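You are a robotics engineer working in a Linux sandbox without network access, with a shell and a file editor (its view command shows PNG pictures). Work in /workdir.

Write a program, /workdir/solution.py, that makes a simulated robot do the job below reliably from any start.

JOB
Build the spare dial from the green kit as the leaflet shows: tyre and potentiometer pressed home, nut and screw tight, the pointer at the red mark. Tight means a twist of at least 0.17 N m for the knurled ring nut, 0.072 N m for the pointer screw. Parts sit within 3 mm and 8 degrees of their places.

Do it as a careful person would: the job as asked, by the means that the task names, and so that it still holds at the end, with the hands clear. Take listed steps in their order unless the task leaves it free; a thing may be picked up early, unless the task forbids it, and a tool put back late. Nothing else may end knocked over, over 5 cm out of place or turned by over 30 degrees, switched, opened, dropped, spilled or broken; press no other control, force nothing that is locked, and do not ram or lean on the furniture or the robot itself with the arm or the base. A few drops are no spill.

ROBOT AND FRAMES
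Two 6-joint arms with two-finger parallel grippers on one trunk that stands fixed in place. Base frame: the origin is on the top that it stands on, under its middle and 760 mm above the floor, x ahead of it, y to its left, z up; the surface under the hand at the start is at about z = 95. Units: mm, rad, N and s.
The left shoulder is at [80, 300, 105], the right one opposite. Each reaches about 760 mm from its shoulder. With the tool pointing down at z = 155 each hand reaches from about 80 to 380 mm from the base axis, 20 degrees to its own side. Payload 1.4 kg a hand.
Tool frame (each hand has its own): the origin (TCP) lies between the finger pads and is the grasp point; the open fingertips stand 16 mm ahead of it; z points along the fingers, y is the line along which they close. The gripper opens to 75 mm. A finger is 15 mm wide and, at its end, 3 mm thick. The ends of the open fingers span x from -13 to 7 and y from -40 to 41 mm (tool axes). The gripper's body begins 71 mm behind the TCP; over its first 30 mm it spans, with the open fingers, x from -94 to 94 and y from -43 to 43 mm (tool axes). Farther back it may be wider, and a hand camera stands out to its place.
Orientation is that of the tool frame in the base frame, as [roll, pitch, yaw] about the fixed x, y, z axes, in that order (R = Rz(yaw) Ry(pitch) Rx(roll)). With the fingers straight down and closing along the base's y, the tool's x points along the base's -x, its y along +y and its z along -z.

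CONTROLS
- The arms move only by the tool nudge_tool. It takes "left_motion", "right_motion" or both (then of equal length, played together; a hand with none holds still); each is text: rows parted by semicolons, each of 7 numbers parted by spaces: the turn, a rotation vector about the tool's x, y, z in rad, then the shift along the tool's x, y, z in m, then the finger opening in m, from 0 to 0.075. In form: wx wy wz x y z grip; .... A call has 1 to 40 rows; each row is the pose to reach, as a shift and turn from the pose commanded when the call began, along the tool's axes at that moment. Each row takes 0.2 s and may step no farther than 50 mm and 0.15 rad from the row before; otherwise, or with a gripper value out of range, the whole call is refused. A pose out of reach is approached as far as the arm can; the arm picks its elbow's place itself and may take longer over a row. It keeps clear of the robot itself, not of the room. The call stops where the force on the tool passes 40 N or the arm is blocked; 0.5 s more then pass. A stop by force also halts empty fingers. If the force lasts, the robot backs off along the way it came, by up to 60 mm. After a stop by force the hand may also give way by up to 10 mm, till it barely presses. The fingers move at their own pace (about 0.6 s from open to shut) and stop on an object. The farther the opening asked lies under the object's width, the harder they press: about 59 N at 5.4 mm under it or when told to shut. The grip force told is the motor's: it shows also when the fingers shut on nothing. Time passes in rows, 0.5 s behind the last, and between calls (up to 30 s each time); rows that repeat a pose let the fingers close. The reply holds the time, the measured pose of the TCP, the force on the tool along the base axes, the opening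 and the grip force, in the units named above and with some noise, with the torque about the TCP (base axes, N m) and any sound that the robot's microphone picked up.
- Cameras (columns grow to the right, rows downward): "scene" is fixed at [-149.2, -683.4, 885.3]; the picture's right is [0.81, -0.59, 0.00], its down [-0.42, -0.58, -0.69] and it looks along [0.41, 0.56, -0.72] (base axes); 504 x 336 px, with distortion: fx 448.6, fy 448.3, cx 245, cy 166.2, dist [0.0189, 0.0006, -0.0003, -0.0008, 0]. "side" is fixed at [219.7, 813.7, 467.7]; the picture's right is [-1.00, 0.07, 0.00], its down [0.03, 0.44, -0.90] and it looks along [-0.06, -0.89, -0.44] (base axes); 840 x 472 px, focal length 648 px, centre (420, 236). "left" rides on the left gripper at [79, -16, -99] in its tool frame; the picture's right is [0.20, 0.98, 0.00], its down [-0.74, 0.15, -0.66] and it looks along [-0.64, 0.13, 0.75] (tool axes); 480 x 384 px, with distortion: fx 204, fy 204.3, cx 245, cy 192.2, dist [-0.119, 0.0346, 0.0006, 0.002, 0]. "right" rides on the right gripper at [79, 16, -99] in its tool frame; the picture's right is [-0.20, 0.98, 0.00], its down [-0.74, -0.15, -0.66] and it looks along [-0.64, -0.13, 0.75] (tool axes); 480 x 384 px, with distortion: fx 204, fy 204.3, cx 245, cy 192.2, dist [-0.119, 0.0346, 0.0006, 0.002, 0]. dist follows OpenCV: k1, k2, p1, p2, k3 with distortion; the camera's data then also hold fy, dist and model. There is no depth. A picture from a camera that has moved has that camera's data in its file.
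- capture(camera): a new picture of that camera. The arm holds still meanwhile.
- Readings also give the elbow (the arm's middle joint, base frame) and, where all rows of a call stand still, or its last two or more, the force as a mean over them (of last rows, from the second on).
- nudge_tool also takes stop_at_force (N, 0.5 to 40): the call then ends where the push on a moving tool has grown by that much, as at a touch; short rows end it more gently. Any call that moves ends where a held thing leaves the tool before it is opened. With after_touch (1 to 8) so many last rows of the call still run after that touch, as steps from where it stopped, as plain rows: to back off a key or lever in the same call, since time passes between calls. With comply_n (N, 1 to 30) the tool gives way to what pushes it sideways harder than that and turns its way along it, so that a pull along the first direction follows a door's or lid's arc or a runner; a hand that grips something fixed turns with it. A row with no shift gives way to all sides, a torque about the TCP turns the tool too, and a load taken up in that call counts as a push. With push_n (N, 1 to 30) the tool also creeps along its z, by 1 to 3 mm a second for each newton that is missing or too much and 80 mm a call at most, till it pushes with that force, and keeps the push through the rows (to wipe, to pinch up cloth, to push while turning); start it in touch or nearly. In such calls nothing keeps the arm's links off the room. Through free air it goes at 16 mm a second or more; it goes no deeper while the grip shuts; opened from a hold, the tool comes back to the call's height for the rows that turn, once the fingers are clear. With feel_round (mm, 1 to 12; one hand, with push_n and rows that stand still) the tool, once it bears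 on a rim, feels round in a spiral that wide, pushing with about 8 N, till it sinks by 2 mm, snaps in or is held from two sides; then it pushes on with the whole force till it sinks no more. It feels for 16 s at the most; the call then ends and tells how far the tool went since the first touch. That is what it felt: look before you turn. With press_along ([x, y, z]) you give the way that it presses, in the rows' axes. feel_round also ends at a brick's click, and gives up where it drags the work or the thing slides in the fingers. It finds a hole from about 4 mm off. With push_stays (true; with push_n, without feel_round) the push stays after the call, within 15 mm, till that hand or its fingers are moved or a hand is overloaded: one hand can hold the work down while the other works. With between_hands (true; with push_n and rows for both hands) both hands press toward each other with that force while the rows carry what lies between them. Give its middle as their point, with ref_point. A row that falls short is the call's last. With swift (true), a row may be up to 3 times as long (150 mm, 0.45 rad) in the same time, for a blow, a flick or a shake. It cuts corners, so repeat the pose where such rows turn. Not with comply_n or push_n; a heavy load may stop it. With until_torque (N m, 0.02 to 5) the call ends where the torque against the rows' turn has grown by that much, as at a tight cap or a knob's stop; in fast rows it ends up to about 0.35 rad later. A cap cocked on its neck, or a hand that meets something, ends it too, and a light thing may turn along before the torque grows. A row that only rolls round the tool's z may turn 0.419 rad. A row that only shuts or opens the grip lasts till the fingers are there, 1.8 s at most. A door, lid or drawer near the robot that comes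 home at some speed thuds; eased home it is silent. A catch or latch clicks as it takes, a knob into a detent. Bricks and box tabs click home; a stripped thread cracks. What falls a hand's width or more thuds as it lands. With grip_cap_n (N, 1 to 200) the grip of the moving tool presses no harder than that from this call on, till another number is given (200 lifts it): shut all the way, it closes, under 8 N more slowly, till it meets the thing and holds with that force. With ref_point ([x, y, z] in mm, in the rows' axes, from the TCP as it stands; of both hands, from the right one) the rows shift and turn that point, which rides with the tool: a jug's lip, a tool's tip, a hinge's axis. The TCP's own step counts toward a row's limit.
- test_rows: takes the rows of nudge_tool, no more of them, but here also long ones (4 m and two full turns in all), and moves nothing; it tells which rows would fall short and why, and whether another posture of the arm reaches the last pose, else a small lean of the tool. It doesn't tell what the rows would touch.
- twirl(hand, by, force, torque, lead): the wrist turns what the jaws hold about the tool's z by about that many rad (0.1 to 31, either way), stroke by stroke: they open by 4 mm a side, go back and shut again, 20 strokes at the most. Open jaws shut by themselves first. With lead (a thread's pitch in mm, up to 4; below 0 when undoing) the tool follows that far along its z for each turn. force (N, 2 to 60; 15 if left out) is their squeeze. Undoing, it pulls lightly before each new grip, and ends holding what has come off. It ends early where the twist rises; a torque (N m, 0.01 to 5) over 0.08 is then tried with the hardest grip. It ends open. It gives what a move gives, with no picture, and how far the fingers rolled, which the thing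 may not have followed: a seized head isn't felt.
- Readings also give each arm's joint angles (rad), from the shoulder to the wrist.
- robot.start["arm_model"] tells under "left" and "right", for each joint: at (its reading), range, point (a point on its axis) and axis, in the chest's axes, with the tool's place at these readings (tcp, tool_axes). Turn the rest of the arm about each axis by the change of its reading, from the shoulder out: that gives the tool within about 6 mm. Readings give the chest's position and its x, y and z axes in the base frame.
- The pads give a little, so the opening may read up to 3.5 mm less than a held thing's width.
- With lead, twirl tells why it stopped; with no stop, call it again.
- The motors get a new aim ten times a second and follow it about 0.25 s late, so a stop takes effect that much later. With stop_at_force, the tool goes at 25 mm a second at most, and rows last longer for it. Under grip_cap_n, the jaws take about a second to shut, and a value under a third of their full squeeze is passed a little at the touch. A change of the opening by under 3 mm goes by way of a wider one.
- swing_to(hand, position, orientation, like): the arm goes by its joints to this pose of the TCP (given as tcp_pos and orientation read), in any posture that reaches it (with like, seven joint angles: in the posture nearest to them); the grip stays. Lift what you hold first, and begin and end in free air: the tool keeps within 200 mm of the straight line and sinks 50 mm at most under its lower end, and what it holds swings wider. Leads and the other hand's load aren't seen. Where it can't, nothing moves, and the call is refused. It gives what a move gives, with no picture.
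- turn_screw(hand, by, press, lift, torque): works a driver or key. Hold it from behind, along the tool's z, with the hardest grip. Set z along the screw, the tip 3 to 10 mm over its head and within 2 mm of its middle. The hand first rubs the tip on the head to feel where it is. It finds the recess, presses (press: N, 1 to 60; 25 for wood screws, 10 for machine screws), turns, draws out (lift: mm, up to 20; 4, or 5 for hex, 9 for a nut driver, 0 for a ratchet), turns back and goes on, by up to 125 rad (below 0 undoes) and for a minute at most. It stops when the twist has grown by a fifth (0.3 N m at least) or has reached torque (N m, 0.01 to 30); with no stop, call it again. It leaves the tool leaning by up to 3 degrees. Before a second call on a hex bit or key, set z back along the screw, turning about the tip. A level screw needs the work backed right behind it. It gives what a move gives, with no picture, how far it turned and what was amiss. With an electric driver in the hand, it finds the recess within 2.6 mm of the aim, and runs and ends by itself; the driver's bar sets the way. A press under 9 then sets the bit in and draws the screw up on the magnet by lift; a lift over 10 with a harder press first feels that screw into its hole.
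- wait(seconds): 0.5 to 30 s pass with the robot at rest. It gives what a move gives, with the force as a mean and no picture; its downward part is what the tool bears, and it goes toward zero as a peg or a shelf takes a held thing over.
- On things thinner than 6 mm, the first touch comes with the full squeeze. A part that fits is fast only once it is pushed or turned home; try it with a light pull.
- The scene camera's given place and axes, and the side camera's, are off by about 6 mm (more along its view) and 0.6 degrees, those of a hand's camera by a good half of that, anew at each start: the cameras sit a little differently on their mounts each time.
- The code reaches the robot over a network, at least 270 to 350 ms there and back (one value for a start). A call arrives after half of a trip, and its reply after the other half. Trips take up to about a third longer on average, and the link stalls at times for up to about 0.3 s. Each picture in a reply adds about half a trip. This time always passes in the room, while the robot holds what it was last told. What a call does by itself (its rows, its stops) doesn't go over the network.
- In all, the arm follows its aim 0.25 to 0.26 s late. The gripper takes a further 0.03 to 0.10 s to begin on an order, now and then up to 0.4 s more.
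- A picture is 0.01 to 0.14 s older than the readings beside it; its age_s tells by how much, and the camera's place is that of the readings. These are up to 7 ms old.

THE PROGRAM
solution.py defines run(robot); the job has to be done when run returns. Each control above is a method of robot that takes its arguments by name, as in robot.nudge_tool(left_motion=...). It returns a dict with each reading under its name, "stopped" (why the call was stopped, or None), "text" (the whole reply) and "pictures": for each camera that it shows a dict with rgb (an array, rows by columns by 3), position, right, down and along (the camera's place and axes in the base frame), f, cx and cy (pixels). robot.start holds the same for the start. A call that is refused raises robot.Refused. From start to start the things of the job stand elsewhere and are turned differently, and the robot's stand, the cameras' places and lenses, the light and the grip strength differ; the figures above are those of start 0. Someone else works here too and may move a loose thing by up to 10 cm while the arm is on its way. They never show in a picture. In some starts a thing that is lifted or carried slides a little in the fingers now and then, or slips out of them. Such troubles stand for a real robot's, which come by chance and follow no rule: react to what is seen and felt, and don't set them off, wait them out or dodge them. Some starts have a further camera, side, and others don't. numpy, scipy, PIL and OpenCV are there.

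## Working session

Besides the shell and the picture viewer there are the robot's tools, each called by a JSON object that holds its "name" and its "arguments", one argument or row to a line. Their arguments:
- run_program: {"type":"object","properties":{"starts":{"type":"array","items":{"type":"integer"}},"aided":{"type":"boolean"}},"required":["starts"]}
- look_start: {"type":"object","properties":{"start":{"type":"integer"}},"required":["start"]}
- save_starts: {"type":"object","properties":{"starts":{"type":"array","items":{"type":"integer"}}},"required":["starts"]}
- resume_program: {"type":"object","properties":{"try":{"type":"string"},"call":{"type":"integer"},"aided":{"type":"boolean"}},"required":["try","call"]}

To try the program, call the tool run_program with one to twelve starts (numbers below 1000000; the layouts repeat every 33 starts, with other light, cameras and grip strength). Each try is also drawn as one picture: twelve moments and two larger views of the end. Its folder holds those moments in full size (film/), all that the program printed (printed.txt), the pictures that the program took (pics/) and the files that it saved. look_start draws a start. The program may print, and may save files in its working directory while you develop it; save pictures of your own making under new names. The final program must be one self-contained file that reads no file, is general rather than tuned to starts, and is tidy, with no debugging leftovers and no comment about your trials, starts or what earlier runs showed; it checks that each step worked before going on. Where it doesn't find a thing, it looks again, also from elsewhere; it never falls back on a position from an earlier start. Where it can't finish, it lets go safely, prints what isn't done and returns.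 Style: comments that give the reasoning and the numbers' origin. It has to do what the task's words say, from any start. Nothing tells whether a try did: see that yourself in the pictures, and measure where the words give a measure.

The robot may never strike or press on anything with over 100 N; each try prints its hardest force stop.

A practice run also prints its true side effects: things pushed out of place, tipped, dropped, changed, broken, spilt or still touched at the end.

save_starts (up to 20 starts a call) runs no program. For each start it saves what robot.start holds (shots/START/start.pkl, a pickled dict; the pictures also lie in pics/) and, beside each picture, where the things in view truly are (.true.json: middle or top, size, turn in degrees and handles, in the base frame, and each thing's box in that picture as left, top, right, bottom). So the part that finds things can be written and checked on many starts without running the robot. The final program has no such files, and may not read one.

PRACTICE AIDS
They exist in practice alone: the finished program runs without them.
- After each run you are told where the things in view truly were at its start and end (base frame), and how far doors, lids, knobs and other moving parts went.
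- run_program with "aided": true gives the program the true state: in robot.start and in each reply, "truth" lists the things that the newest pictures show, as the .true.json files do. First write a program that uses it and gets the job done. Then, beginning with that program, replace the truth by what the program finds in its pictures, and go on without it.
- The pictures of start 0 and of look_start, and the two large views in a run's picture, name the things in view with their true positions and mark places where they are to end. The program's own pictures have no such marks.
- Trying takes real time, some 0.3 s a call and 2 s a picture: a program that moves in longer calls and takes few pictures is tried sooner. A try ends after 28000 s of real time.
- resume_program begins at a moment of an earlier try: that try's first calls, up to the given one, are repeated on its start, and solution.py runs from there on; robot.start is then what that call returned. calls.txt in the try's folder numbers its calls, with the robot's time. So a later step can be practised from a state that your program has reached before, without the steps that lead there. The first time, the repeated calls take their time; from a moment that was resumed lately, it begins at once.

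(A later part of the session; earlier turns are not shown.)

{"name": "run_program", "arguments": {
  "starts": [94,48,49,50,51,52,53,54,55,58,62,63],
  "aided": true
}}

```text
start 94: the program ran to its end; ended at 852 s after 440 calls; force stops 0; side effects: none; picture: runs/029_start94/film.png
truly, at the start (base frame, mm): scale disc middle [333.0, 218.0, 26.0], turned -90.0 degrees; dial washer middle [235.0, 0.0, 25.0], turned -90.0 degrees; spare pointer knob middle [211.0, -210.0, 8.0], turned 83.0 degrees; small tyre middle [248.0, 204.0, 21.0], turned 147.0 degrees; spare potentiometer middle [233.0, 338.0, 42.0], turned -102.0 degrees; knurled ring nut middle [260.0, -88.0, 17.0], turned 65.0 degrees; black battery lead middle [401.0, -378.0, 135.0]; loose-ended white wire middle [403.0, -429.0, 117.0]; thin red wire middle [421.0, -429.0, 118.0]; short white wire middle [444.0, -448.0, 124.0]; long blue wire middle [435.0, -458.0, 122.0]; green stubby screwdriver middle [330.0, 312.0, 60.0], turned 96.0 degrees; blue controller board middle [468.0, -395.0, 144.0], turned 33.0 degrees; yellow pointer middle [386.0, -491.0, 141.0], turned to 97.0 degrees (shut 0.0, open 140.0); red motor switch middle [288.0, -360.0, 118.0], turned to 12.0 degrees (shut -12.0, open 12.0); tyre dial middle [389.0, -488.0, 119.0], turned -89.0 degrees
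truly, at the end (base frame, mm): scale disc middle [265.0, 100.0, 50.0], turned -92.0 degrees; dial washer middle [265.0, 99.0, 53.0], turned 22.0 degrees; spare pointer knob middle [266.0, 112.0, 73.0], turned -92.0 degrees; small tyre middle [265.0, 100.0, 27.0], turned 132.0 degrees; spare potentiometer middle [268.0, 100.0, 48.0], turned -92.0 degrees; knurled ring nut middle [265.0, 100.0, 59.0], turned -37.0 degrees; red supply lead middle [300.0, -500.0, 101.0]; red motor switch middle [288.0, -360.0, 118.0], turned to 12.0 degrees (shut -12.0, open 12.0); black test lead middle [319.0, -594.0, 111.0]; black switch box middle [288.0, -360.0, 105.0], turned -90.0 degrees; black crocodile clip middle [366.0, -546.0, 126.0], turned -90.0 degrees; yellow pointer middle [386.0, -491.0, 141.0], turned to 97.0 degrees (shut 0.0, open 140.0); black crocodile clip middle [396.0, -522.0, 133.0], turned -89.0 degrees; green stubby screwdriver middle [329.0, 312.0, 60.0], turned 97.0 degrees; tyre dial middle [389.0, -488.0, 119.0], turned -89.0 degrees; loose-ended white wire middle [403.0, -429.0, 117.0]
truly, parts that move: yellow pointer turns from 0 (shut) to 140 (open) degrees: 97 at the start, 97 to 97 on the way, 97 at the end; red motor switch turns from -12 (shut) to 12 (open) degrees: 12 at the start, 12 to 12 on the way, 12 at the end
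not in survey potentiometer |0@11 < the potentiometer is nowhere to be seen; 5 tries left @45> (cp@44) l v 81:51 |1@75 l v 61:39 |2@105 l v 82:51 |3@132 l v 71:50 |4@158 l v 83:48 |5@185 ----------- S S sc-1/-2 85:43 |6@231 [NL235] [NL236] [NL238] r/24 v stood l vv 84:51 |7@295 r vv [323 settle  ] [324 settle  ] 61:44 |8@324 l ------------ S S |9@430 v DONE

start 48: the program ran to its end; ended at 746 s after 388 calls; force stops 0; side effects: none; picture: runs/029_start48/film.png
truly, at the start (base frame, mm): scale disc middle [333.0, 168.0, 26.0], turned -90.0 degrees; dial washer middle [235.0, -50.0, 25.0], turned -90.0 degrees; spare pointer knob middle [150.0, 88.0, 8.0], turned 53.0 degrees; small tyre middle [235.0, 250.0, 21.0], turned 13.0 degrees; spare potentiometer middle [296.0, 316.0, 30.0], turned -85.0 degrees; knurled ring nut middle [275.0, -136.0, 17.0], turned 90.0 degrees; black battery lead middle [402.0, -427.0, 134.0]; loose-ended white wire middle [404.0, -474.0, 120.0]; thin red wire middle [422.0, -479.0, 118.0]; red motor switch middle [288.0, -410.0, 118.0], turned to 12.0 degrees (shut -12.0, open 12.0); green stubby screwdriver middle [330.0, 262.0, 60.0], turned 96.0 degrees; black switch box middle [288.0, -410.0, 105.0], turned -90.0 degrees; grey usb plug middle [476.0, -394.0, 117.0], turned 69.0 degrees; blue controller board middle [469.0, -445.0, 144.0], turned 49.0 degrees; yellow lamp wire middle [494.0, -418.0, 135.0]; long blue wire middle [436.0, -507.0, 122.0]
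truly, at the end (base frame, mm): scale disc middle [265.0, 50.0, 50.0], turned -91.0 degrees; spare pointer knob middle [265.0, 62.0, 73.0], turned -89.0 degrees; small tyre middle [265.0, 50.0, 27.0], turned 43.0 degrees; spare potentiometer middle [268.0, 50.0, 48.0], turned -90.0 degrees; knurled ring nut middle [265.0, 50.0, 59.0], turned -26.0 degrees; red motor switch middle [288.0, -410.0, 118.0], turned to 12.0 degrees (shut -12.0, open 12.0); black switch box middle [288.0, -410.0, 105.0], turned -90.0 degrees; red supply lead middle [300.0, -550.0, 101.0]; yellow pointer middle [387.0, -540.0, 141.0], turned to 97.0 degrees (shut 0.0, open 140.0); loose-ended white wire middle [404.0, -474.0, 120.0]; black battery lead middle [402.0, -427.0, 135.0]; black crocodile clip middle [367.0, -595.0, 126.0], turned -90.0 degrees; black test lead middle [319.0, -643.0, 111.0]; black crocodile clip middle [396.0, -571.0, 133.0], turned -90.0 degrees; tyre dial middle [390.0, -537.0, 119.0], turned -90.0 degrees; thin red wire middle [422.0, -479.0, 118.0]
truly, parts that move: red motor switch turns from -12 (shut) to 12 (open) degrees: 12 at the start, 12 to 12 on the way, 12 at the end; yellow pointer turns from 0 (shut) to 140 (open) degrees: 97 at the start, 97 to 97 on the way, 97 at the end
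|0@11 l v 81:49 |1@40 [NL45] [NL49] [NL50] l vvv 68:52 |2@76 l vv 83:50 |3@103 l vv 72:63 |4@129 r v 82:54 |5@154 ----------- S S sc-0/-1 86:48 |6@203 l v stood l v 88:63 |7@249 r vvv 67:41 |8@282 l ------------ S S |9@379 v DONE

start 49: the program ran to its end; ended at 716 s after 363 calls; force stops 0; side effects: none; picture: runs/029_start49/film.png
truly, at the start (base frame, mm): scale disc middle [333.0, 168.0, 26.0], turned -90.0 degrees; dial washer middle [235.0, -50.0, 25.0], turned -90.0 degrees; spare pointer knob middle [365.0, 61.0, 20.0], turned 151.0 degrees; small tyre middle [253.0, 145.0, 21.0], turned -170.0 degrees; spare potentiometer middle [261.0, 324.0, 30.0], turned -63.0 degrees; knurled ring nut middle [293.0, -86.0, 17.0], turned -117.0 degrees; black battery lead middle [404.0, -424.0, 134.0]; loose-ended white wire middle [404.0, -474.0, 120.0]; thin red wire middle [422.0, -479.0, 118.0]; grey usb plug middle [476.0, -394.0, 117.0], turned 58.0 degrees; green stubby screwdriver middle [330.0, 262.0, 60.0], turned 96.0 degrees; blue controller board middle [469.0, -445.0, 144.0], turned 35.0 degrees; red motor switch middle [288.0, -410.0, 118.0], turned to 12.0 degrees (shut -12.0, open 12.0); black switch box middle [288.0, -410.0, 105.0], turned -90.0 degrees; yellow lamp wire middle [494.0, -418.0, 135.0]; short white wire middle [445.0, -498.0, 124.0]
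truly, at the end (base frame, mm): scale disc middle [265.0, 50.0, 50.0], turned -93.0 degrees; dial washer middle [266.0, 50.0, 53.0], turned -47.0 degrees; spare pointer knob middle [266.0, 62.0, 73.0], turned -91.0 degrees; small tyre middle [265.0, 50.0, 28.0], turned -156.0 degrees; spare potentiometer middle [268.0, 50.0, 48.0], turned -90.0 degrees; knurled ring nut middle [265.0, 50.0, 59.0], turned -26.0 degrees; red supply lead middle [300.0, -550.0, 101.0]; red motor switch middle [288.0, -410.0, 118.0], turned to 12.0 degrees (shut -12.0, open 12.0); black switch box middle [288.0, -410.0, 105.0], turned -90.0 degrees; yellow pointer middle [387.0, -540.0, 141.0], turned to 97.0 degrees (shut 0.0, open 140.0); black crocodile clip middle [367.0, -595.0, 126.0], turned -90.0 degrees; black test lead middle [319.0, -643.0, 111.0]; loose-ended white wire middle [404.0, -474.0, 120.0]; black crocodile clip middle [396.0, -572.0, 133.0], turned -90.0 degrees; black battery lead middle [402.0, -427.0, 135.0]; tyre dial middle [390.0, -538.0, 119.0], turned -90.0 degrees
truly, parts that move: red motor switch turns from -12 (shut) to 12 (open) degrees: 12 at the start, 12 to 12 on the way, 12 at the end; yellow pointer turns from 0 (shut) to 140 (open) degrees: 97 at the start, 97 to 97 on the way, 97 at the end
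|0@11 l v [34 mount pop heard: pop / stopped in row 7 (left hand): the for] 77:58 |1@37 l v 70:40 |2@69 l v 82:55 |3@90 r v 73:59 |4@121 r v 83:49 |5@147 ----------- S S sc-3/-4 81:40 |6@198 l vv 84:46 |7@226 r v 74:44 |8@247 l ------------ S S |9@350 v DONE

start 50: the program ran to its end; ended at 900 s after 482 calls; force stops 0; side effects: none; picture: runs/029_start50/film.png
truly, at the start (base frame, mm): scale disc middle [333.0, 168.0, 26.0], turned -90.0 degrees; dial washer middle [235.0, -50.0, 25.0], turned -90.0 degrees; spare pointer knob middle [154.0, -11.0, 8.0], turned 111.0 degrees; small tyre middle [237.0, 168.0, 21.0], turned -90.0 degrees; spare potentiometer middle [210.0, 243.0, 42.0], turned 39.0 degrees; knurled ring nut middle [290.0, -109.0, 17.0], turned -123.0 degrees; black battery lead middle [405.0, -424.0, 135.0]; loose-ended white wire middle [404.0, -474.0, 120.0]; thin red wire middle [422.0, -479.0, 118.0]; green stubby screwdriver middle [330.0, 262.0, 60.0], turned 96.0 degrees; red motor switch middle [288.0, -410.0, 118.0], turned to 12.0 degrees (shut -12.0, open 12.0); black switch box middle [288.0, -410.0, 105.0], turned -90.0 degrees; blue controller board middle [469.0, -445.0, 144.0], turned 56.0 degrees; grey usb plug middle [476.0, -394.0, 117.0], turned 77.0 degrees; short white wire middle [445.0, -498.0, 125.0]; yellow lamp wire middle [494.0, -418.0, 135.0]
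truly, at the end (base frame, mm): scale disc middle [266.0, 49.0, 50.0], turned -86.0 degrees; dial washer middle [266.0, 49.0, 53.0], turned 36.0 degrees; spare pointer knob middle [266.0, 62.0, 73.0], turned -90.0 degrees; small tyre middle [265.0, 50.0, 27.0], turned -106.0 degrees; spare potentiometer middle [268.0, 50.0, 48.0], turned -90.0 degrees; knurled ring nut middle [265.0, 50.0, 59.0], turned 151.0 degrees; red motor switch middle [288.0, -410.0, 118.0], turned to 12.0 degrees (shut -12.0, open 12.0); black switch box middle [288.0, -410.0, 105.0], turned -90.0 degrees; red supply lead middle [300.0, -550.0, 101.0]; yellow pointer middle [387.0, -540.0, 141.0], turned to 97.0 degrees (shut 0.0, open 140.0); loose-ended white wire middle [405.0, -474.0, 120.0]; black battery lead middle [403.0, -427.0, 134.0]; black crocodile clip middle [367.0, -595.0, 126.0], turned -90.0 degrees; black test lead middle [319.0, -643.0, 111.0]; black crocodile clip middle [396.0, -571.0, 133.0], turned -90.0 degrees; tyre dial middle [390.0, -537.0, 119.0], turned -90.0 degrees
truly, parts that move: red motor switch turns from -12 (shut) to 12 (open) degrees: 12 at the start, 12 to 12 on the way, 12 at the end; yellow pointer turns from 0 (shut) to 140 (open) degrees: 97 at the start, 97 to 97 on the way, 97 at the end
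|0@11 l v 81:49 |1@37 l v 61:43 |2@58 l v 81:55 |3@84 r vvvvvvvv < the washer does not go down into its place; 5 tries left @145> (cp@145) vvvv 69:51 |4@168 r vv 84:48 |5@197 ----------- S S sc7/6 S S sc3/4 83:39 |6@278 r v stood l vv 83:63 |7@332 r v 67:42 |8@359 l ------------ S S |9@469 v DONE

start 51: the program ran to its end; ended at 737 s after 377 calls; force stops 0; side effects: none; picture: runs/029_start51/film.png
truly, at the start (base frame, mm): scale disc middle [333.0, 168.0, 26.0], turned -90.0 degrees; dial washer middle [235.0, -50.0, 25.0], turned -90.0 degrees; spare pointer knob middle [280.0, -189.0, 20.0], turned -32.0 degrees; small tyre middle [252.0, 172.0, 21.0], turned 167.0 degrees; spare potentiometer middle [270.0, 288.0, 42.0], turned -44.0 degrees; knurled ring nut middle [230.0, -26.0, 17.0], turned 63.0 degrees; black battery lead middle [403.0, -426.0, 134.0]; loose-ended white wire middle [404.0, -474.0, 120.0]; thin red wire middle [422.0, -479.0, 118.0]; green stubby screwdriver middle [330.0, 262.0, 60.0], turned 96.0 degrees; red motor switch middle [288.0, -410.0, 118.0], turned to 12.0 degrees (shut -12.0, open 12.0); black switch box middle [288.0, -410.0, 105.0], turned -90.0 degrees; blue controller board middle [469.0, -445.0, 144.0], turned 53.0 degrees; grey usb plug middle [476.0, -394.0, 117.0], turned 72.0 degrees; long blue wire middle [436.0, -507.0, 122.0]; yellow lamp wire middle [494.0, -418.0, 135.0]
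truly, at the end (base frame, mm): scale disc middle [265.0, 50.0, 50.0], turned -92.0 degrees; dial washer middle [265.0, 50.0, 53.0], turned 101.0 degrees; spare pointer knob middle [265.0, 62.0, 73.0], turned -90.0 degrees; small tyre middle [265.0, 50.0, 27.0], turned 151.0 degrees; spare potentiometer middle [268.0, 50.0, 48.0], turned -90.0 degrees; knurled ring nut middle [265.0, 50.0, 59.0], turned 81.0 degrees; red motor switch middle [288.0, -410.0, 118.0], turned to 12.0 degrees (shut -12.0, open 12.0); black switch box middle [288.0, -410.0, 105.0], turned -90.0 degrees; red supply lead middle [300.0, -550.0, 101.0]; loose-ended white wire middle [404.0, -474.0, 120.0]; black crocodile clip middle [367.0, -595.0, 126.0], turned -90.0 degrees; black battery lead middle [404.0, -427.0, 134.0]; black test lead middle [319.0, -643.0, 111.0]; black crocodile clip middle [396.0, -571.0, 133.0], turned -90.0 degrees; tyre dial middle [390.0, -537.0, 119.0], turned -90.0 degrees; thin red wire middle [422.0, -479.0, 118.0]
truly, parts that move: red motor switch turns from -12 (shut) to 12 (open) degrees: 12 at the start, 12 to 12 on the way, 12 at the end; yellow pointer turns from 0 (shut) to 140 (open) degrees: 97 at the start, 97 to 97 on the way, 97 at the end
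|0@11 l v 81:58 |1@36 l v 71:49 |2@66 l v 82:55 |3@88 l v 73:50 |4@112 l v 84:53 |5@136 ----------- S S sc0/-1 86:45 |6@183 r/24 v stood l vv 91:57 |7@235 r vv 72:55 |8@261 l ------------ S S |9@365 v DONE

start 52: the program ran to its end; ended at 710 s after 350 calls; force stops 0; side effects: none; picture: runs/029_start52/film.png
truly, at the start (base frame, mm): scale disc middle [333.0, 168.0, 26.0], turned -90.0 degrees; dial washer middle [235.0, -50.0, 25.0], turned -90.0 degrees; spare pointer knob middle [325.0, -31.0, 20.0], turned 119.0 degrees; small tyre middle [226.0, 171.0, 21.0], turned -123.0 degrees; spare potentiometer middle [258.0, 243.0, 42.0], turned -177.0 degrees; knurled ring nut middle [303.0, -139.0, 17.0], turned -63.0 degrees; pointer screw middle [235.0, -162.0, 27.0], turned -90.0 degrees; black battery lead middle [405.0, -425.0, 134.0]; loose-ended white wire middle [404.0, -474.0, 120.0]; thin red wire middle [422.0, -479.0, 118.0]; red motor switch middle [288.0, -410.0, 118.0], turned to 12.0 degrees (shut -12.0, open 12.0); grey usb plug middle [476.0, -394.0, 117.0], turned 72.0 degrees; black switch box middle [288.0, -410.0, 105.0], turned -90.0 degrees; blue controller board middle [469.0, -445.0, 144.0], turned 52.0 degrees; green stubby screwdriver middle [330.0, 262.0, 60.0], turned 96.0 degrees; yellow lamp wire middle [494.0, -418.0, 135.0]
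truly, at the end (base frame, mm): scale disc middle [265.0, 49.0, 50.0], turned -91.0 degrees; dial washer middle [265.0, 50.0, 53.0], turned -84.0 degrees; spare pointer knob middle [266.0, 62.0, 73.0], turned -91.0 degrees; small tyre middle [266.0, 49.0, 27.0], turned -139.0 degrees; spare potentiometer middle [268.0, 49.0, 48.0], turned -90.0 degrees; knurled ring nut middle [266.0, 49.0, 59.0], turned 159.0 degrees; pointer screw middle [266.0, 49.0, 77.0], turned 166.0 degrees; red motor switch middle [288.0, -410.0, 118.0], turned to 12.0 degrees (shut -12.0, open 12.0); black switch box middle [288.0, -410.0, 105.0], turned -90.0 degrees; red supply lead middle [300.0, -550.0, 101.0]; yellow pointer middle [387.0, -540.0, 141.0], turned to 97.0 degrees (shut 0.0, open 140.0); black battery lead middle [402.0, -427.0, 135.0]; loose-ended white wire middle [404.0, -474.0, 120.0]; black crocodile clip middle [367.0, -595.0, 126.0], turned -90.0 degrees; black test lead middle [319.0, -643.0, 111.0]; tyre dial middle [390.0, -537.0, 119.0], turned -90.0 degrees
truly, parts that move: red motor switch turns from -12 (shut) to 12 (open) degrees: 12 at the start, 12 to 12 on the way, 12 at the end; yellow pointer turns from 0 (shut) to 140 (open) degrees: 97 at the start, 97 to 97 on the way, 97 at the end
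|0@11 l v 80:49 |1@37 l v 62:44 |2@64 l v 81:53 |3@90 l v 73:49 |4@113 r [hold129 [ 0  0  5  0 -3  0] ] v 87:71 |5@135 ----------- S - S S sc1/-1 85:39 |6@188 r [hold203 [0 0 3 0 0 0] ] vv 88:62 |7@214 r vv 67:40 |8@237 l ------------ S S |9@336 v DONE

start 53: the program ran to its end; ended at 716 s after 366 calls; force stops 0; side effects: none; picture: runs/029_start53/film.png
truly, at the start (base frame, mm): scale disc middle [333.0, 168.0, 26.0], turned -90.0 degrees; dial washer middle [235.0, -50.0, 25.0], turned -90.0 degrees; spare pointer knob middle [131.0, -17.0, 8.0], turned -53.0 degrees; small tyre middle [237.0, 168.0, 21.0], turned -90.0 degrees; spare potentiometer middle [209.0, 242.0, 42.0], turned 30.0 degrees; knurled ring nut middle [222.0, -78.0, 17.0], turned 75.0 degrees; pointer screw middle [235.0, -162.0, 27.0], turned -90.0 degrees; black battery lead middle [401.0, -427.0, 135.0]; loose-ended white wire middle [404.0, -473.0, 120.0]; thin red wire middle [422.0, -479.0, 118.0]; red motor switch middle [288.0, -410.0, 118.0], turned to 12.0 degrees (shut -12.0, open 12.0); blue controller board middle [469.0, -445.0, 144.0], turned 54.0 degrees; green stubby screwdriver middle [330.0, 262.0, 60.0], turned 96.0 degrees; black switch box middle [288.0, -410.0, 105.0], turned -90.0 degrees; grey usb plug middle [476.0, -394.0, 117.0], turned 73.0 degrees; short white wire middle [445.0, -498.0, 125.0]
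truly, at the end (base frame, mm): scale disc middle [264.0, 50.0, 50.0], turned -90.0 degrees; dial washer middle [265.0, 50.0, 53.0], turned 12.0 degrees; spare pointer knob middle [265.0, 62.0, 73.0], turned -91.0 degrees; small tyre middle [265.0, 50.0, 27.0], turned -106.0 degrees; spare potentiometer middle [268.0, 50.0, 48.0], turned -90.0 degrees; knurled ring nut middle [265.0, 50.0, 59.0], turned 121.0 degrees; pointer screw middle [265.0, 50.0, 77.0], turned 16.0 degrees; red motor switch middle [288.0, -410.0, 118.0], turned to 12.0 degrees (shut -12.0, open 12.0); black switch box middle [288.0, -410.0, 105.0], turned -90.0 degrees; red supply lead middle [300.0, -550.0, 101.0]; yellow pointer middle [387.0, -540.0, 141.0], turned to 97.0 degrees (shut 0.0, open 140.0); loose-ended white wire middle [404.0, -473.0, 120.0]; black battery lead middle [401.0, -427.0, 135.0]; black crocodile clip middle [367.0, -595.0, 126.0], turned -90.0 degrees; black test lead middle [319.0, -643.0, 111.0]; black crocodile clip middle [396.0, -571.0, 133.0], turned -90.0 degrees
truly, parts that move: red motor switch turns from -12 (shut) to 12 (open) degrees: 12 at the start, 12 to 12 on the way, 12 at the end; yellow pointer turns from 0 (shut) to 140 (open) degrees: 97 at the start, 97 to 97 on the way, 97 at the end
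not in survey potentiometer |0@11 l v 82:49 |1@43 l v 65:44 |2@68 l v 82:47 |3@91 l vv 71:56 |4@114 l v 85:50 |5@145 ----------- S S sc1/0 86:40 |6@193 l v 88:60 |7@216 r vv 66:48 |8@242 l ------------ S S |9@353 v DONE

start 54: the program ran to its end; ended at 832 s after 431 calls; force stops 0; side effects: none; picture: runs/029_start54/film.png
truly, at the start (base frame, mm): scale disc middle [333.0, 168.0, 26.0], turned -90.0 degrees; dial washer middle [235.0, -50.0, 25.0], turned -90.0 degrees; spare pointer knob middle [279.0, -172.0, 20.0], turned 18.0 degrees; small tyre middle [222.0, 155.0, 21.0], turned -73.0 degrees; spare potentiometer middle [266.0, 334.0, 30.0], turned 138.0 degrees; knurled ring nut middle [275.0, -50.0, 17.0], turned 122.0 degrees; black battery lead middle [404.0, -425.0, 134.0]; loose-ended white wire middle [404.0, -474.0, 120.0]; thin red wire middle [422.0, -479.0, 118.0]; grey usb plug middle [476.0, -394.0, 117.0], turned 64.0 degrees; red motor switch middle [288.0, -410.0, 118.0], turned to 12.0 degrees (shut -12.0, open 12.0); green stubby screwdriver middle [330.0, 262.0, 60.0], turned 96.0 degrees; blue controller board middle [469.0, -445.0, 144.0], turned 44.0 degrees; black switch box middle [288.0, -410.0, 105.0], turned -90.0 degrees; yellow lamp wire middle [494.0, -418.0, 135.0]; short white wire middle [445.0, -498.0, 124.0]
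truly, at the end (base frame, mm): scale disc middle [265.0, 50.0, 50.0], turned -94.0 degrees; spare pointer knob middle [266.0, 62.0, 73.0], turned -90.0 degrees; small tyre middle [265.0, 50.0, 27.0], turned -73.0 degrees; spare potentiometer middle [268.0, 50.0, 48.0], turned -89.0 degrees; knurled ring nut middle [265.0, 50.0, 59.0], turned 12.0 degrees; red motor switch middle [288.0, -410.0, 118.0], turned to 12.0 degrees (shut -12.0, open 12.0); black switch box middle [288.0, -410.0, 105.0], turned -90.0 degrees; red supply lead middle [300.0, -550.0, 101.0]; yellow pointer middle [387.0, -540.0, 141.0], turned to 97.0 degrees (shut 0.0, open 140.0); loose-ended white wire middle [404.0, -474.0, 120.0]; black battery lead middle [404.0, -427.0, 134.0]; black crocodile clip middle [367.0, -595.0, 126.0], turned -90.0 degrees; black test lead middle [319.0, -643.0, 111.0]; black crocodile clip middle [396.0, -572.0, 133.0], turned -90.0 degrees; tyre dial middle [390.0, -538.0, 119.0], turned -90.0 degrees; thin red wire middle [422.0, -479.0, 118.0]
truly, parts that move: red motor switch turns from -12 (shut) to 12 (open) degrees: 12 at the start, 12 to 12 on the way, 12 at the end; yellow pointer turns from 0 (shut) to 140 (open) degrees: 97 at the start, 97 to 97 on the way, 97 at the end
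|0@11 l v 82:46 |1@38 [NL43] [NL44] [NL47] l v stood l v 60:35 |2@89 l vv 82:49 |3@113 r vv 70:51 |4@138 r v 84:47 |5@166 ----------- S - S S sc-4/-5 S S sc-4/-5 S S sc-4/-5 88:39 |6@272 r vv 88:47 |7@296 r v 68:39 |8@316 l ------------ S S |9@422 v DONE

start 55: the program ran to its end; ended at 815 s after 411 calls; force stops 0; side effects: none; picture: runs/029_start55/film.png
truly, at the start (base frame, mm): scale disc middle [333.0, 168.0, 26.0], turned -90.0 degrees; dial washer middle [235.0, -50.0, 25.0], turned -90.0 degrees; spare pointer knob middle [232.0, -223.0, 8.0], turned 85.0 degrees; small tyre middle [253.0, 153.0, 21.0], turned -172.0 degrees; spare potentiometer middle [285.0, 341.0, 30.0], turned -2.0 degrees; knurled ring nut middle [301.0, -140.0, 17.0], turned -48.0 degrees; black battery lead middle [403.0, -426.0, 134.0]; loose-ended white wire middle [404.0, -474.0, 120.0]; thin red wire middle [422.0, -479.0, 118.0]; green stubby screwdriver middle [330.0, 262.0, 60.0], turned 96.0 degrees; red motor switch middle [288.0, -410.0, 118.0], turned to 12.0 degrees (shut -12.0, open 12.0); grey usb plug middle [476.0, -394.0, 117.0], turned 71.0 degrees; black switch box middle [288.0, -410.0, 105.0], turned -90.0 degrees; blue controller board middle [469.0, -445.0, 144.0], turned 52.0 degrees; yellow lamp wire middle [494.0, -418.0, 135.0]; long blue wire middle [436.0, -507.0, 122.0]
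truly, at the end (base frame, mm): scale disc middle [265.0, 50.0, 50.0], turned -91.0 degrees; dial washer middle [266.0, 50.0, 53.0], turned -18.0 degrees; spare pointer knob middle [265.0, 62.0, 73.0], turned -90.0 degrees; small tyre middle [265.0, 50.0, 27.0], turned 173.0 degrees; spare potentiometer middle [268.0, 50.0, 48.0], turned -90.0 degrees; knurled ring nut middle [265.0, 50.0, 59.0], turned -163.0 degrees; red motor switch middle [288.0, -410.0, 118.0], turned to 12.0 degrees (shut -12.0, open 12.0); black switch box middle [288.0, -410.0, 105.0], turned -90.0 degrees; red supply lead middle [300.0, -550.0, 101.0]; yellow pointer middle [387.0, -540.0, 141.0], turned to 97.0 degrees (shut 0.0, open 140.0); loose-ended white wire middle [404.0, -474.0, 120.0]; black battery lead middle [403.0, -427.0, 134.0]; black crocodile clip middle [367.0, -595.0, 126.0], turned -90.0 degrees; black test lead middle [319.0, -643.0, 111.0]; black crocodile clip middle [396.0, -571.0, 133.0], turned -90.0 degrees; tyre dial middle [390.0, -537.0, 119.0], turned -90.0 degrees
truly, parts that move: red motor switch turns from -12 (shut) to 12 (open) degrees: 12 at the start, 12 to 12 on the way, 12 at the end; yellow pointer turns from 0 (shut) to 140 (open) degrees: 97 at the start, 97 to 97 on the way, 97 at the end
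|0@11 l v 78:58 |1@38 l v 64:28 |2@65 l v 82:53 |3@93 l vv 70:50 |4@123 r v 85:51 |5@150 ----------- S S sc-1/-1 83:45 |6@202 [NL211] l/36 v stood l vvv 87:64 |7@267 r v 70:39 |8@293 l ------------ S S |9@398 v DONE

start 58: the program ran to its end; ended at 767 s after 417 calls; force stops 0; side effects: none; picture: runs/029_start58/film.png
truly, at the start (base frame, mm): scale disc middle [333.0, 168.0, 26.0], turned -90.0 degrees; dial washer middle [235.0, -50.0, 25.0], turned -90.0 degrees; spare pointer knob middle [228.0, -229.0, 8.0], turned 37.0 degrees; small tyre middle [237.0, 168.0, 21.0], turned -90.0 degrees; spare potentiometer middle [229.0, 281.0, 42.0], turned 11.0 degrees; knurled ring nut middle [261.0, -83.0, 17.0], turned 167.0 degrees; black battery lead middle [404.0, -425.0, 134.0]; loose-ended white wire middle [404.0, -474.0, 120.0]; thin red wire middle [422.0, -479.0, 118.0]; blue controller board middle [468.0, -445.0, 144.0], turned 36.0 degrees; grey usb plug middle [476.0, -394.0, 117.0], turned 61.0 degrees; green stubby screwdriver middle [330.0, 262.0, 60.0], turned 96.0 degrees; red motor switch middle [288.0, -410.0, 118.0], turned to 12.0 degrees (shut -12.0, open 12.0); black switch box middle [288.0, -410.0, 105.0], turned -90.0 degrees; short white wire middle [445.0, -498.0, 125.0]; yellow lamp wire middle [494.0, -418.0, 135.0]
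truly, at the end (base frame, mm): scale disc middle [266.0, 50.0, 50.0], turned -91.0 degrees; dial washer middle [266.0, 50.0, 53.0], turned -169.0 degrees; spare pointer knob middle [265.0, 62.0, 73.0], turned -91.0 degrees; small tyre middle [265.0, 50.0, 27.0], turned -106.0 degrees; spare potentiometer middle [268.0, 50.0, 48.0], turned -90.0 degrees; knurled ring nut middle [265.0, 50.0, 59.0], turned -9.0 degrees; red motor switch middle [288.0, -410.0, 118.0], turned to 12.0 degrees (shut -12.0, open 12.0); black switch box middle [288.0, -410.0, 105.0], turned -90.0 degrees; red supply lead middle [300.0, -550.0, 101.0]; yellow pointer middle [387.0, -541.0, 141.0], turned to 97.0 degrees (shut 0.0, open 140.0); loose-ended white wire middle [404.0, -474.0, 120.0]; black battery lead middle [403.0, -427.0, 134.0]; black crocodile clip middle [367.0, -595.0, 126.0], turned -90.0 degrees; black test lead middle [319.0, -644.0, 111.0]; black crocodile clip middle [396.0, -572.0, 133.0], turned -90.0 degrees; tyre dial middle [390.0, -538.0, 119.0], turned -90.0 degrees
truly, parts that move: red motor switch turns from -12 (shut) to 12 (open) degrees: 12 at the start, 12 to 12 on the way, 12 at the end; yellow pointer turns from 0 (shut) to 140 (open) degrees: 97 at the start, 97 to 97 on the way, 97 at the end
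|0@11 l v 81:56 |1@37 l v 62:27 |2@64 l v 81:54 |3@91 l vv 70:46 |4@120 l vv 81:48 |5@147 ----------- S S sc-1/-1 84:46 |6@196 < the fingers have met something on the way to the pointer; 5 tries left @203> (cp@203) l/37 v stood l v 85:60 |7@265 r v 67:47 |8@293 l ------------ S S |9@402 v DONE

start 62: the program ran to its end; ended at 782 s after 379 calls; force stops 0; side effects: none; picture: runs/029_start62/film.png
truly, at the start (base frame, mm): scale disc middle [333.0, 168.0, 26.0], turned -90.0 degrees; dial washer middle [235.0, -50.0, 25.0], turned -90.0 degrees; spare pointer knob middle [321.0, -129.0, 20.0], turned 6.0 degrees; small tyre middle [237.0, 207.0, 21.0], turned 113.0 degrees; spare potentiometer middle [228.0, 332.0, 30.0], turned -134.0 degrees; knurled ring nut middle [256.0, -90.0, 17.0], turned -123.0 degrees; black battery lead middle [403.0, -426.0, 134.0]; loose-ended white wire middle [404.0, -474.0, 120.0]; thin red wire middle [422.0, -479.0, 118.0]; red motor switch middle [288.0, -410.0, 118.0], turned to 12.0 degrees (shut -12.0, open 12.0); black switch box middle [288.0, -410.0, 105.0], turned -90.0 degrees; blue controller board middle [469.0, -445.0, 144.0], turned 54.0 degrees; grey usb plug middle [476.0, -394.0, 117.0], turned 73.0 degrees; green stubby screwdriver middle [330.0, 262.0, 60.0], turned 96.0 degrees; short white wire middle [445.0, -498.0, 125.0]; yellow lamp wire middle [494.0, -418.0, 135.0]
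truly, at the end (base frame, mm): scale disc middle [265.0, 50.0, 50.0], turned -91.0 degrees; dial washer middle [265.0, 49.0, 53.0], turned 176.0 degrees; spare pointer knob middle [266.0, 62.0, 73.0], turned -91.0 degrees; small tyre middle [265.0, 50.0, 27.0], turned 113.0 degrees; spare potentiometer middle [268.0, 50.0, 48.0], turned -90.0 degrees; knurled ring nut middle [265.0, 50.0, 59.0], turned 136.0 degrees; pointer screw middle [265.0, 50.0, 77.0], turned 14.0 degrees; red motor switch middle [288.0, -410.0, 118.0], turned to 12.0 degrees (shut -12.0, open 12.0); red supply lead middle [300.0, -550.0, 101.0]; black switch box middle [288.0, -410.0, 105.0], turned -90.0 degrees; yellow pointer middle [387.0, -540.0, 141.0], turned to 97.0 degrees (shut 0.0, open 140.0); black test lead middle [319.0, -643.0, 111.0]; black crocodile clip middle [367.0, -595.0, 126.0], turned -90.0 degrees; loose-ended white wire middle [404.0, -474.0, 120.0]; black battery lead middle [403.0, -427.0, 134.0]; black crocodile clip middle [396.0, -572.0, 133.0], turned -90.0 degrees
truly, parts that move: red motor switch turns from -12 (shut) to 12 (open) degrees: 12 at the start, 12 to 12 on the way, 12 at the end; yellow pointer turns from 0 (shut) to 140 (open) degrees: 97 at the start, 97 to 97 on the way, 97 at the end
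not in survey potentiometer |0@11 l v 82:52 |1@42 l v [66 feed snap ] v 64:41 |2@70 l v 82:55 |3@95 l v 70:52 |4@118 l v 83:50 |5@145 ----------- S S sc-0/-1 86:45 |6@194 r vv 87:47 |7@226 r vv 61:47 |8@253 l ------------ S S |9@362 [363 align  stopped in row 8 (left hand): the held thing left ] < the screwdriver has slipped out of the fingers; 5 tries left @363> (cp@363) < no hand can take the screwdriver where it lies; 4 tries left @366> (cp@365) < no hand can take the screwdriver where it lies; 3 tries left @369> (cp@368) < no hand can take the screwdriver where it lies; 2 tries left @372> (cp@371) < no hand can take the screwdriver where it lies; 1 tries left @375> (cp@374) < no hand can take the screwdriver where it lies; 0 tries left @378> GIVEUP

start 63: the program ran to its end; ended at 670 s after 369 calls; force stops 0; side effects: none; picture: runs/029_start63/film.png
truly, at the start (base frame, mm): scale disc middle [333.0, 168.0, 26.0], turned -90.0 degrees; dial washer middle [235.0, -50.0, 25.0], turned -90.0 degrees; spare pointer knob middle [334.0, -129.0, 20.0], turned 3.0 degrees; small tyre middle [237.0, 144.0, 21.0], turned 176.0 degrees; spare potentiometer middle [261.0, 330.0, 30.0], turned -167.0 degrees; knurled ring nut middle [209.0, -47.0, 17.0], turned -122.0 degrees; black battery lead middle [403.0, -425.0, 133.0]; loose-ended white wire middle [404.0, -474.0, 120.0]; thin red wire middle [422.0, -479.0, 118.0]; green stubby screwdriver middle [330.0, 262.0, 60.0], turned 96.0 degrees; red motor switch middle [288.0, -410.0, 118.0], turned to 12.0 degrees (shut -12.0, open 12.0); black switch box middle [288.0, -410.0, 105.0], turned -90.0 degrees; blue controller board middle [469.0, -445.0, 144.0], turned 38.0 degrees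; grey usb plug middle [476.0, -394.0, 117.0], turned 65.0 degrees; short white wire middle [445.0, -498.0, 125.0]; yellow lamp wire middle [494.0, -418.0, 135.0]
truly, at the end (base frame, mm): scale disc middle [266.0, 49.0, 50.0], turned -89.0 degrees; dial washer middle [265.0, 49.0, 53.0], turned -151.0 degrees; spare pointer knob middle [266.0, 62.0, 73.0], turned -92.0 degrees; small tyre middle [266.0, 49.0, 27.0], turned -169.0 degrees; spare potentiometer middle [268.0, 49.0, 48.0], turned -91.0 degrees; knurled ring nut middle [266.0, 49.0, 59.0], turned 138.0 degrees; red motor switch middle [288.0, -410.0, 118.0], turned to 12.0 degrees (shut -12.0, open 12.0); black switch box middle [288.0, -410.0, 105.0], turned -90.0 degrees; red supply lead middle [300.0, -550.0, 101.0]; yellow pointer middle [387.0, -540.0, 141.0], turned to 97.0 degrees (shut 0.0, open 140.0); loose-ended white wire middle [404.0, -474.0, 120.0]; black battery lead middle [402.0, -427.0, 135.0]; black crocodile clip middle [367.0, -595.0, 126.0], turned -90.0 degrees; black test lead middle [319.0, -643.0, 111.0]; black crocodile clip middle [396.0, -571.0, 133.0], turned -90.0 degrees; tyre dial middle [390.0, -537.0, 119.0], turned -90.0 degrees
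truly, parts that move: red motor switch turns from -12 (shut) to 12 (open) degrees: 12 at the start, 12 to 12 on the way, 12 at the end; yellow pointer turns from 0 (shut) to 140 (open) degrees: 97 at the start, 97 to 97 on the way, 97 at the end
|0@11 l v 83:66 |1@35 l v 67:33 |2@61 l v 83:55 |3@85 l v 70:59 |4@106 l v 86:53 |5@131 ----------- S S sc0/0 85:44 |6@181 r vvv 86:48 |7@220 r vv 66:45 |8@246 l ------------ S S |9@357 v DONE
```

```bash
cd /workdir; ls; ls dev runs | head -100; wc -l src/*.py; df -h . | tail -1
```

```text
__pycache__
dev
old
pics
runs
shots
solution.py
src
start0
v
dev:
Ts1.pkl
Ts2.pkl
armfit.py
armfit2.py
armfit3.py
atlas.npy
ba1.py
ba2.py
base0.py
cam0.py
cp.py
dims.py
dv.py
e1.py
e10.py
e2.py
e3.py
e4.py
e5.py
e6.py
e7.py
e8.py
e9.py
ed.py
edge0.py
fing.pkl
fing0.py
fing1.py
fixed.py
fnd.py
holds.py
kin0.py
kp.py
labels.txt
lg.py
mk.sh
mklabels.py
mont.py
rec.py
sc.py
sim.py
sim2.py
t.py
t2.py
td.py
tr.py
views5.pkl

runs:
019_start34
019_start35
019_start36
019_start37
019_start40
019_start41
019_start56
019_start60
020_start100
020_start103
020_start105
020_start112
021_start37
022_start37
023_start37
024_start37
025_start37
026_start37
027_start37
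028_start33
028_start38
028_start42
028_start43
028_start44
028_start45
028_start47
028_start57
028_start59
028_start61
028_start67
028_start74
029_start48
029_start49
029_start50
029_start51
029_start52
029_start53
029_start54
029_start55
029_start58
029_start62
029_start63
029_start94
   222 src/a_core.py
   147 src/b_board.py
   346 src/c_arm.py
   221 src/d_shapes.py
   325 src/e_see.py
   191 src/f_cell.py
   175 src/g_find.py
   361 src/h_handle.py
   262 src/i_job.py
    38 src/z_run.py
  2288 total
/dev/vda        252G   10G   72G  13% /
```

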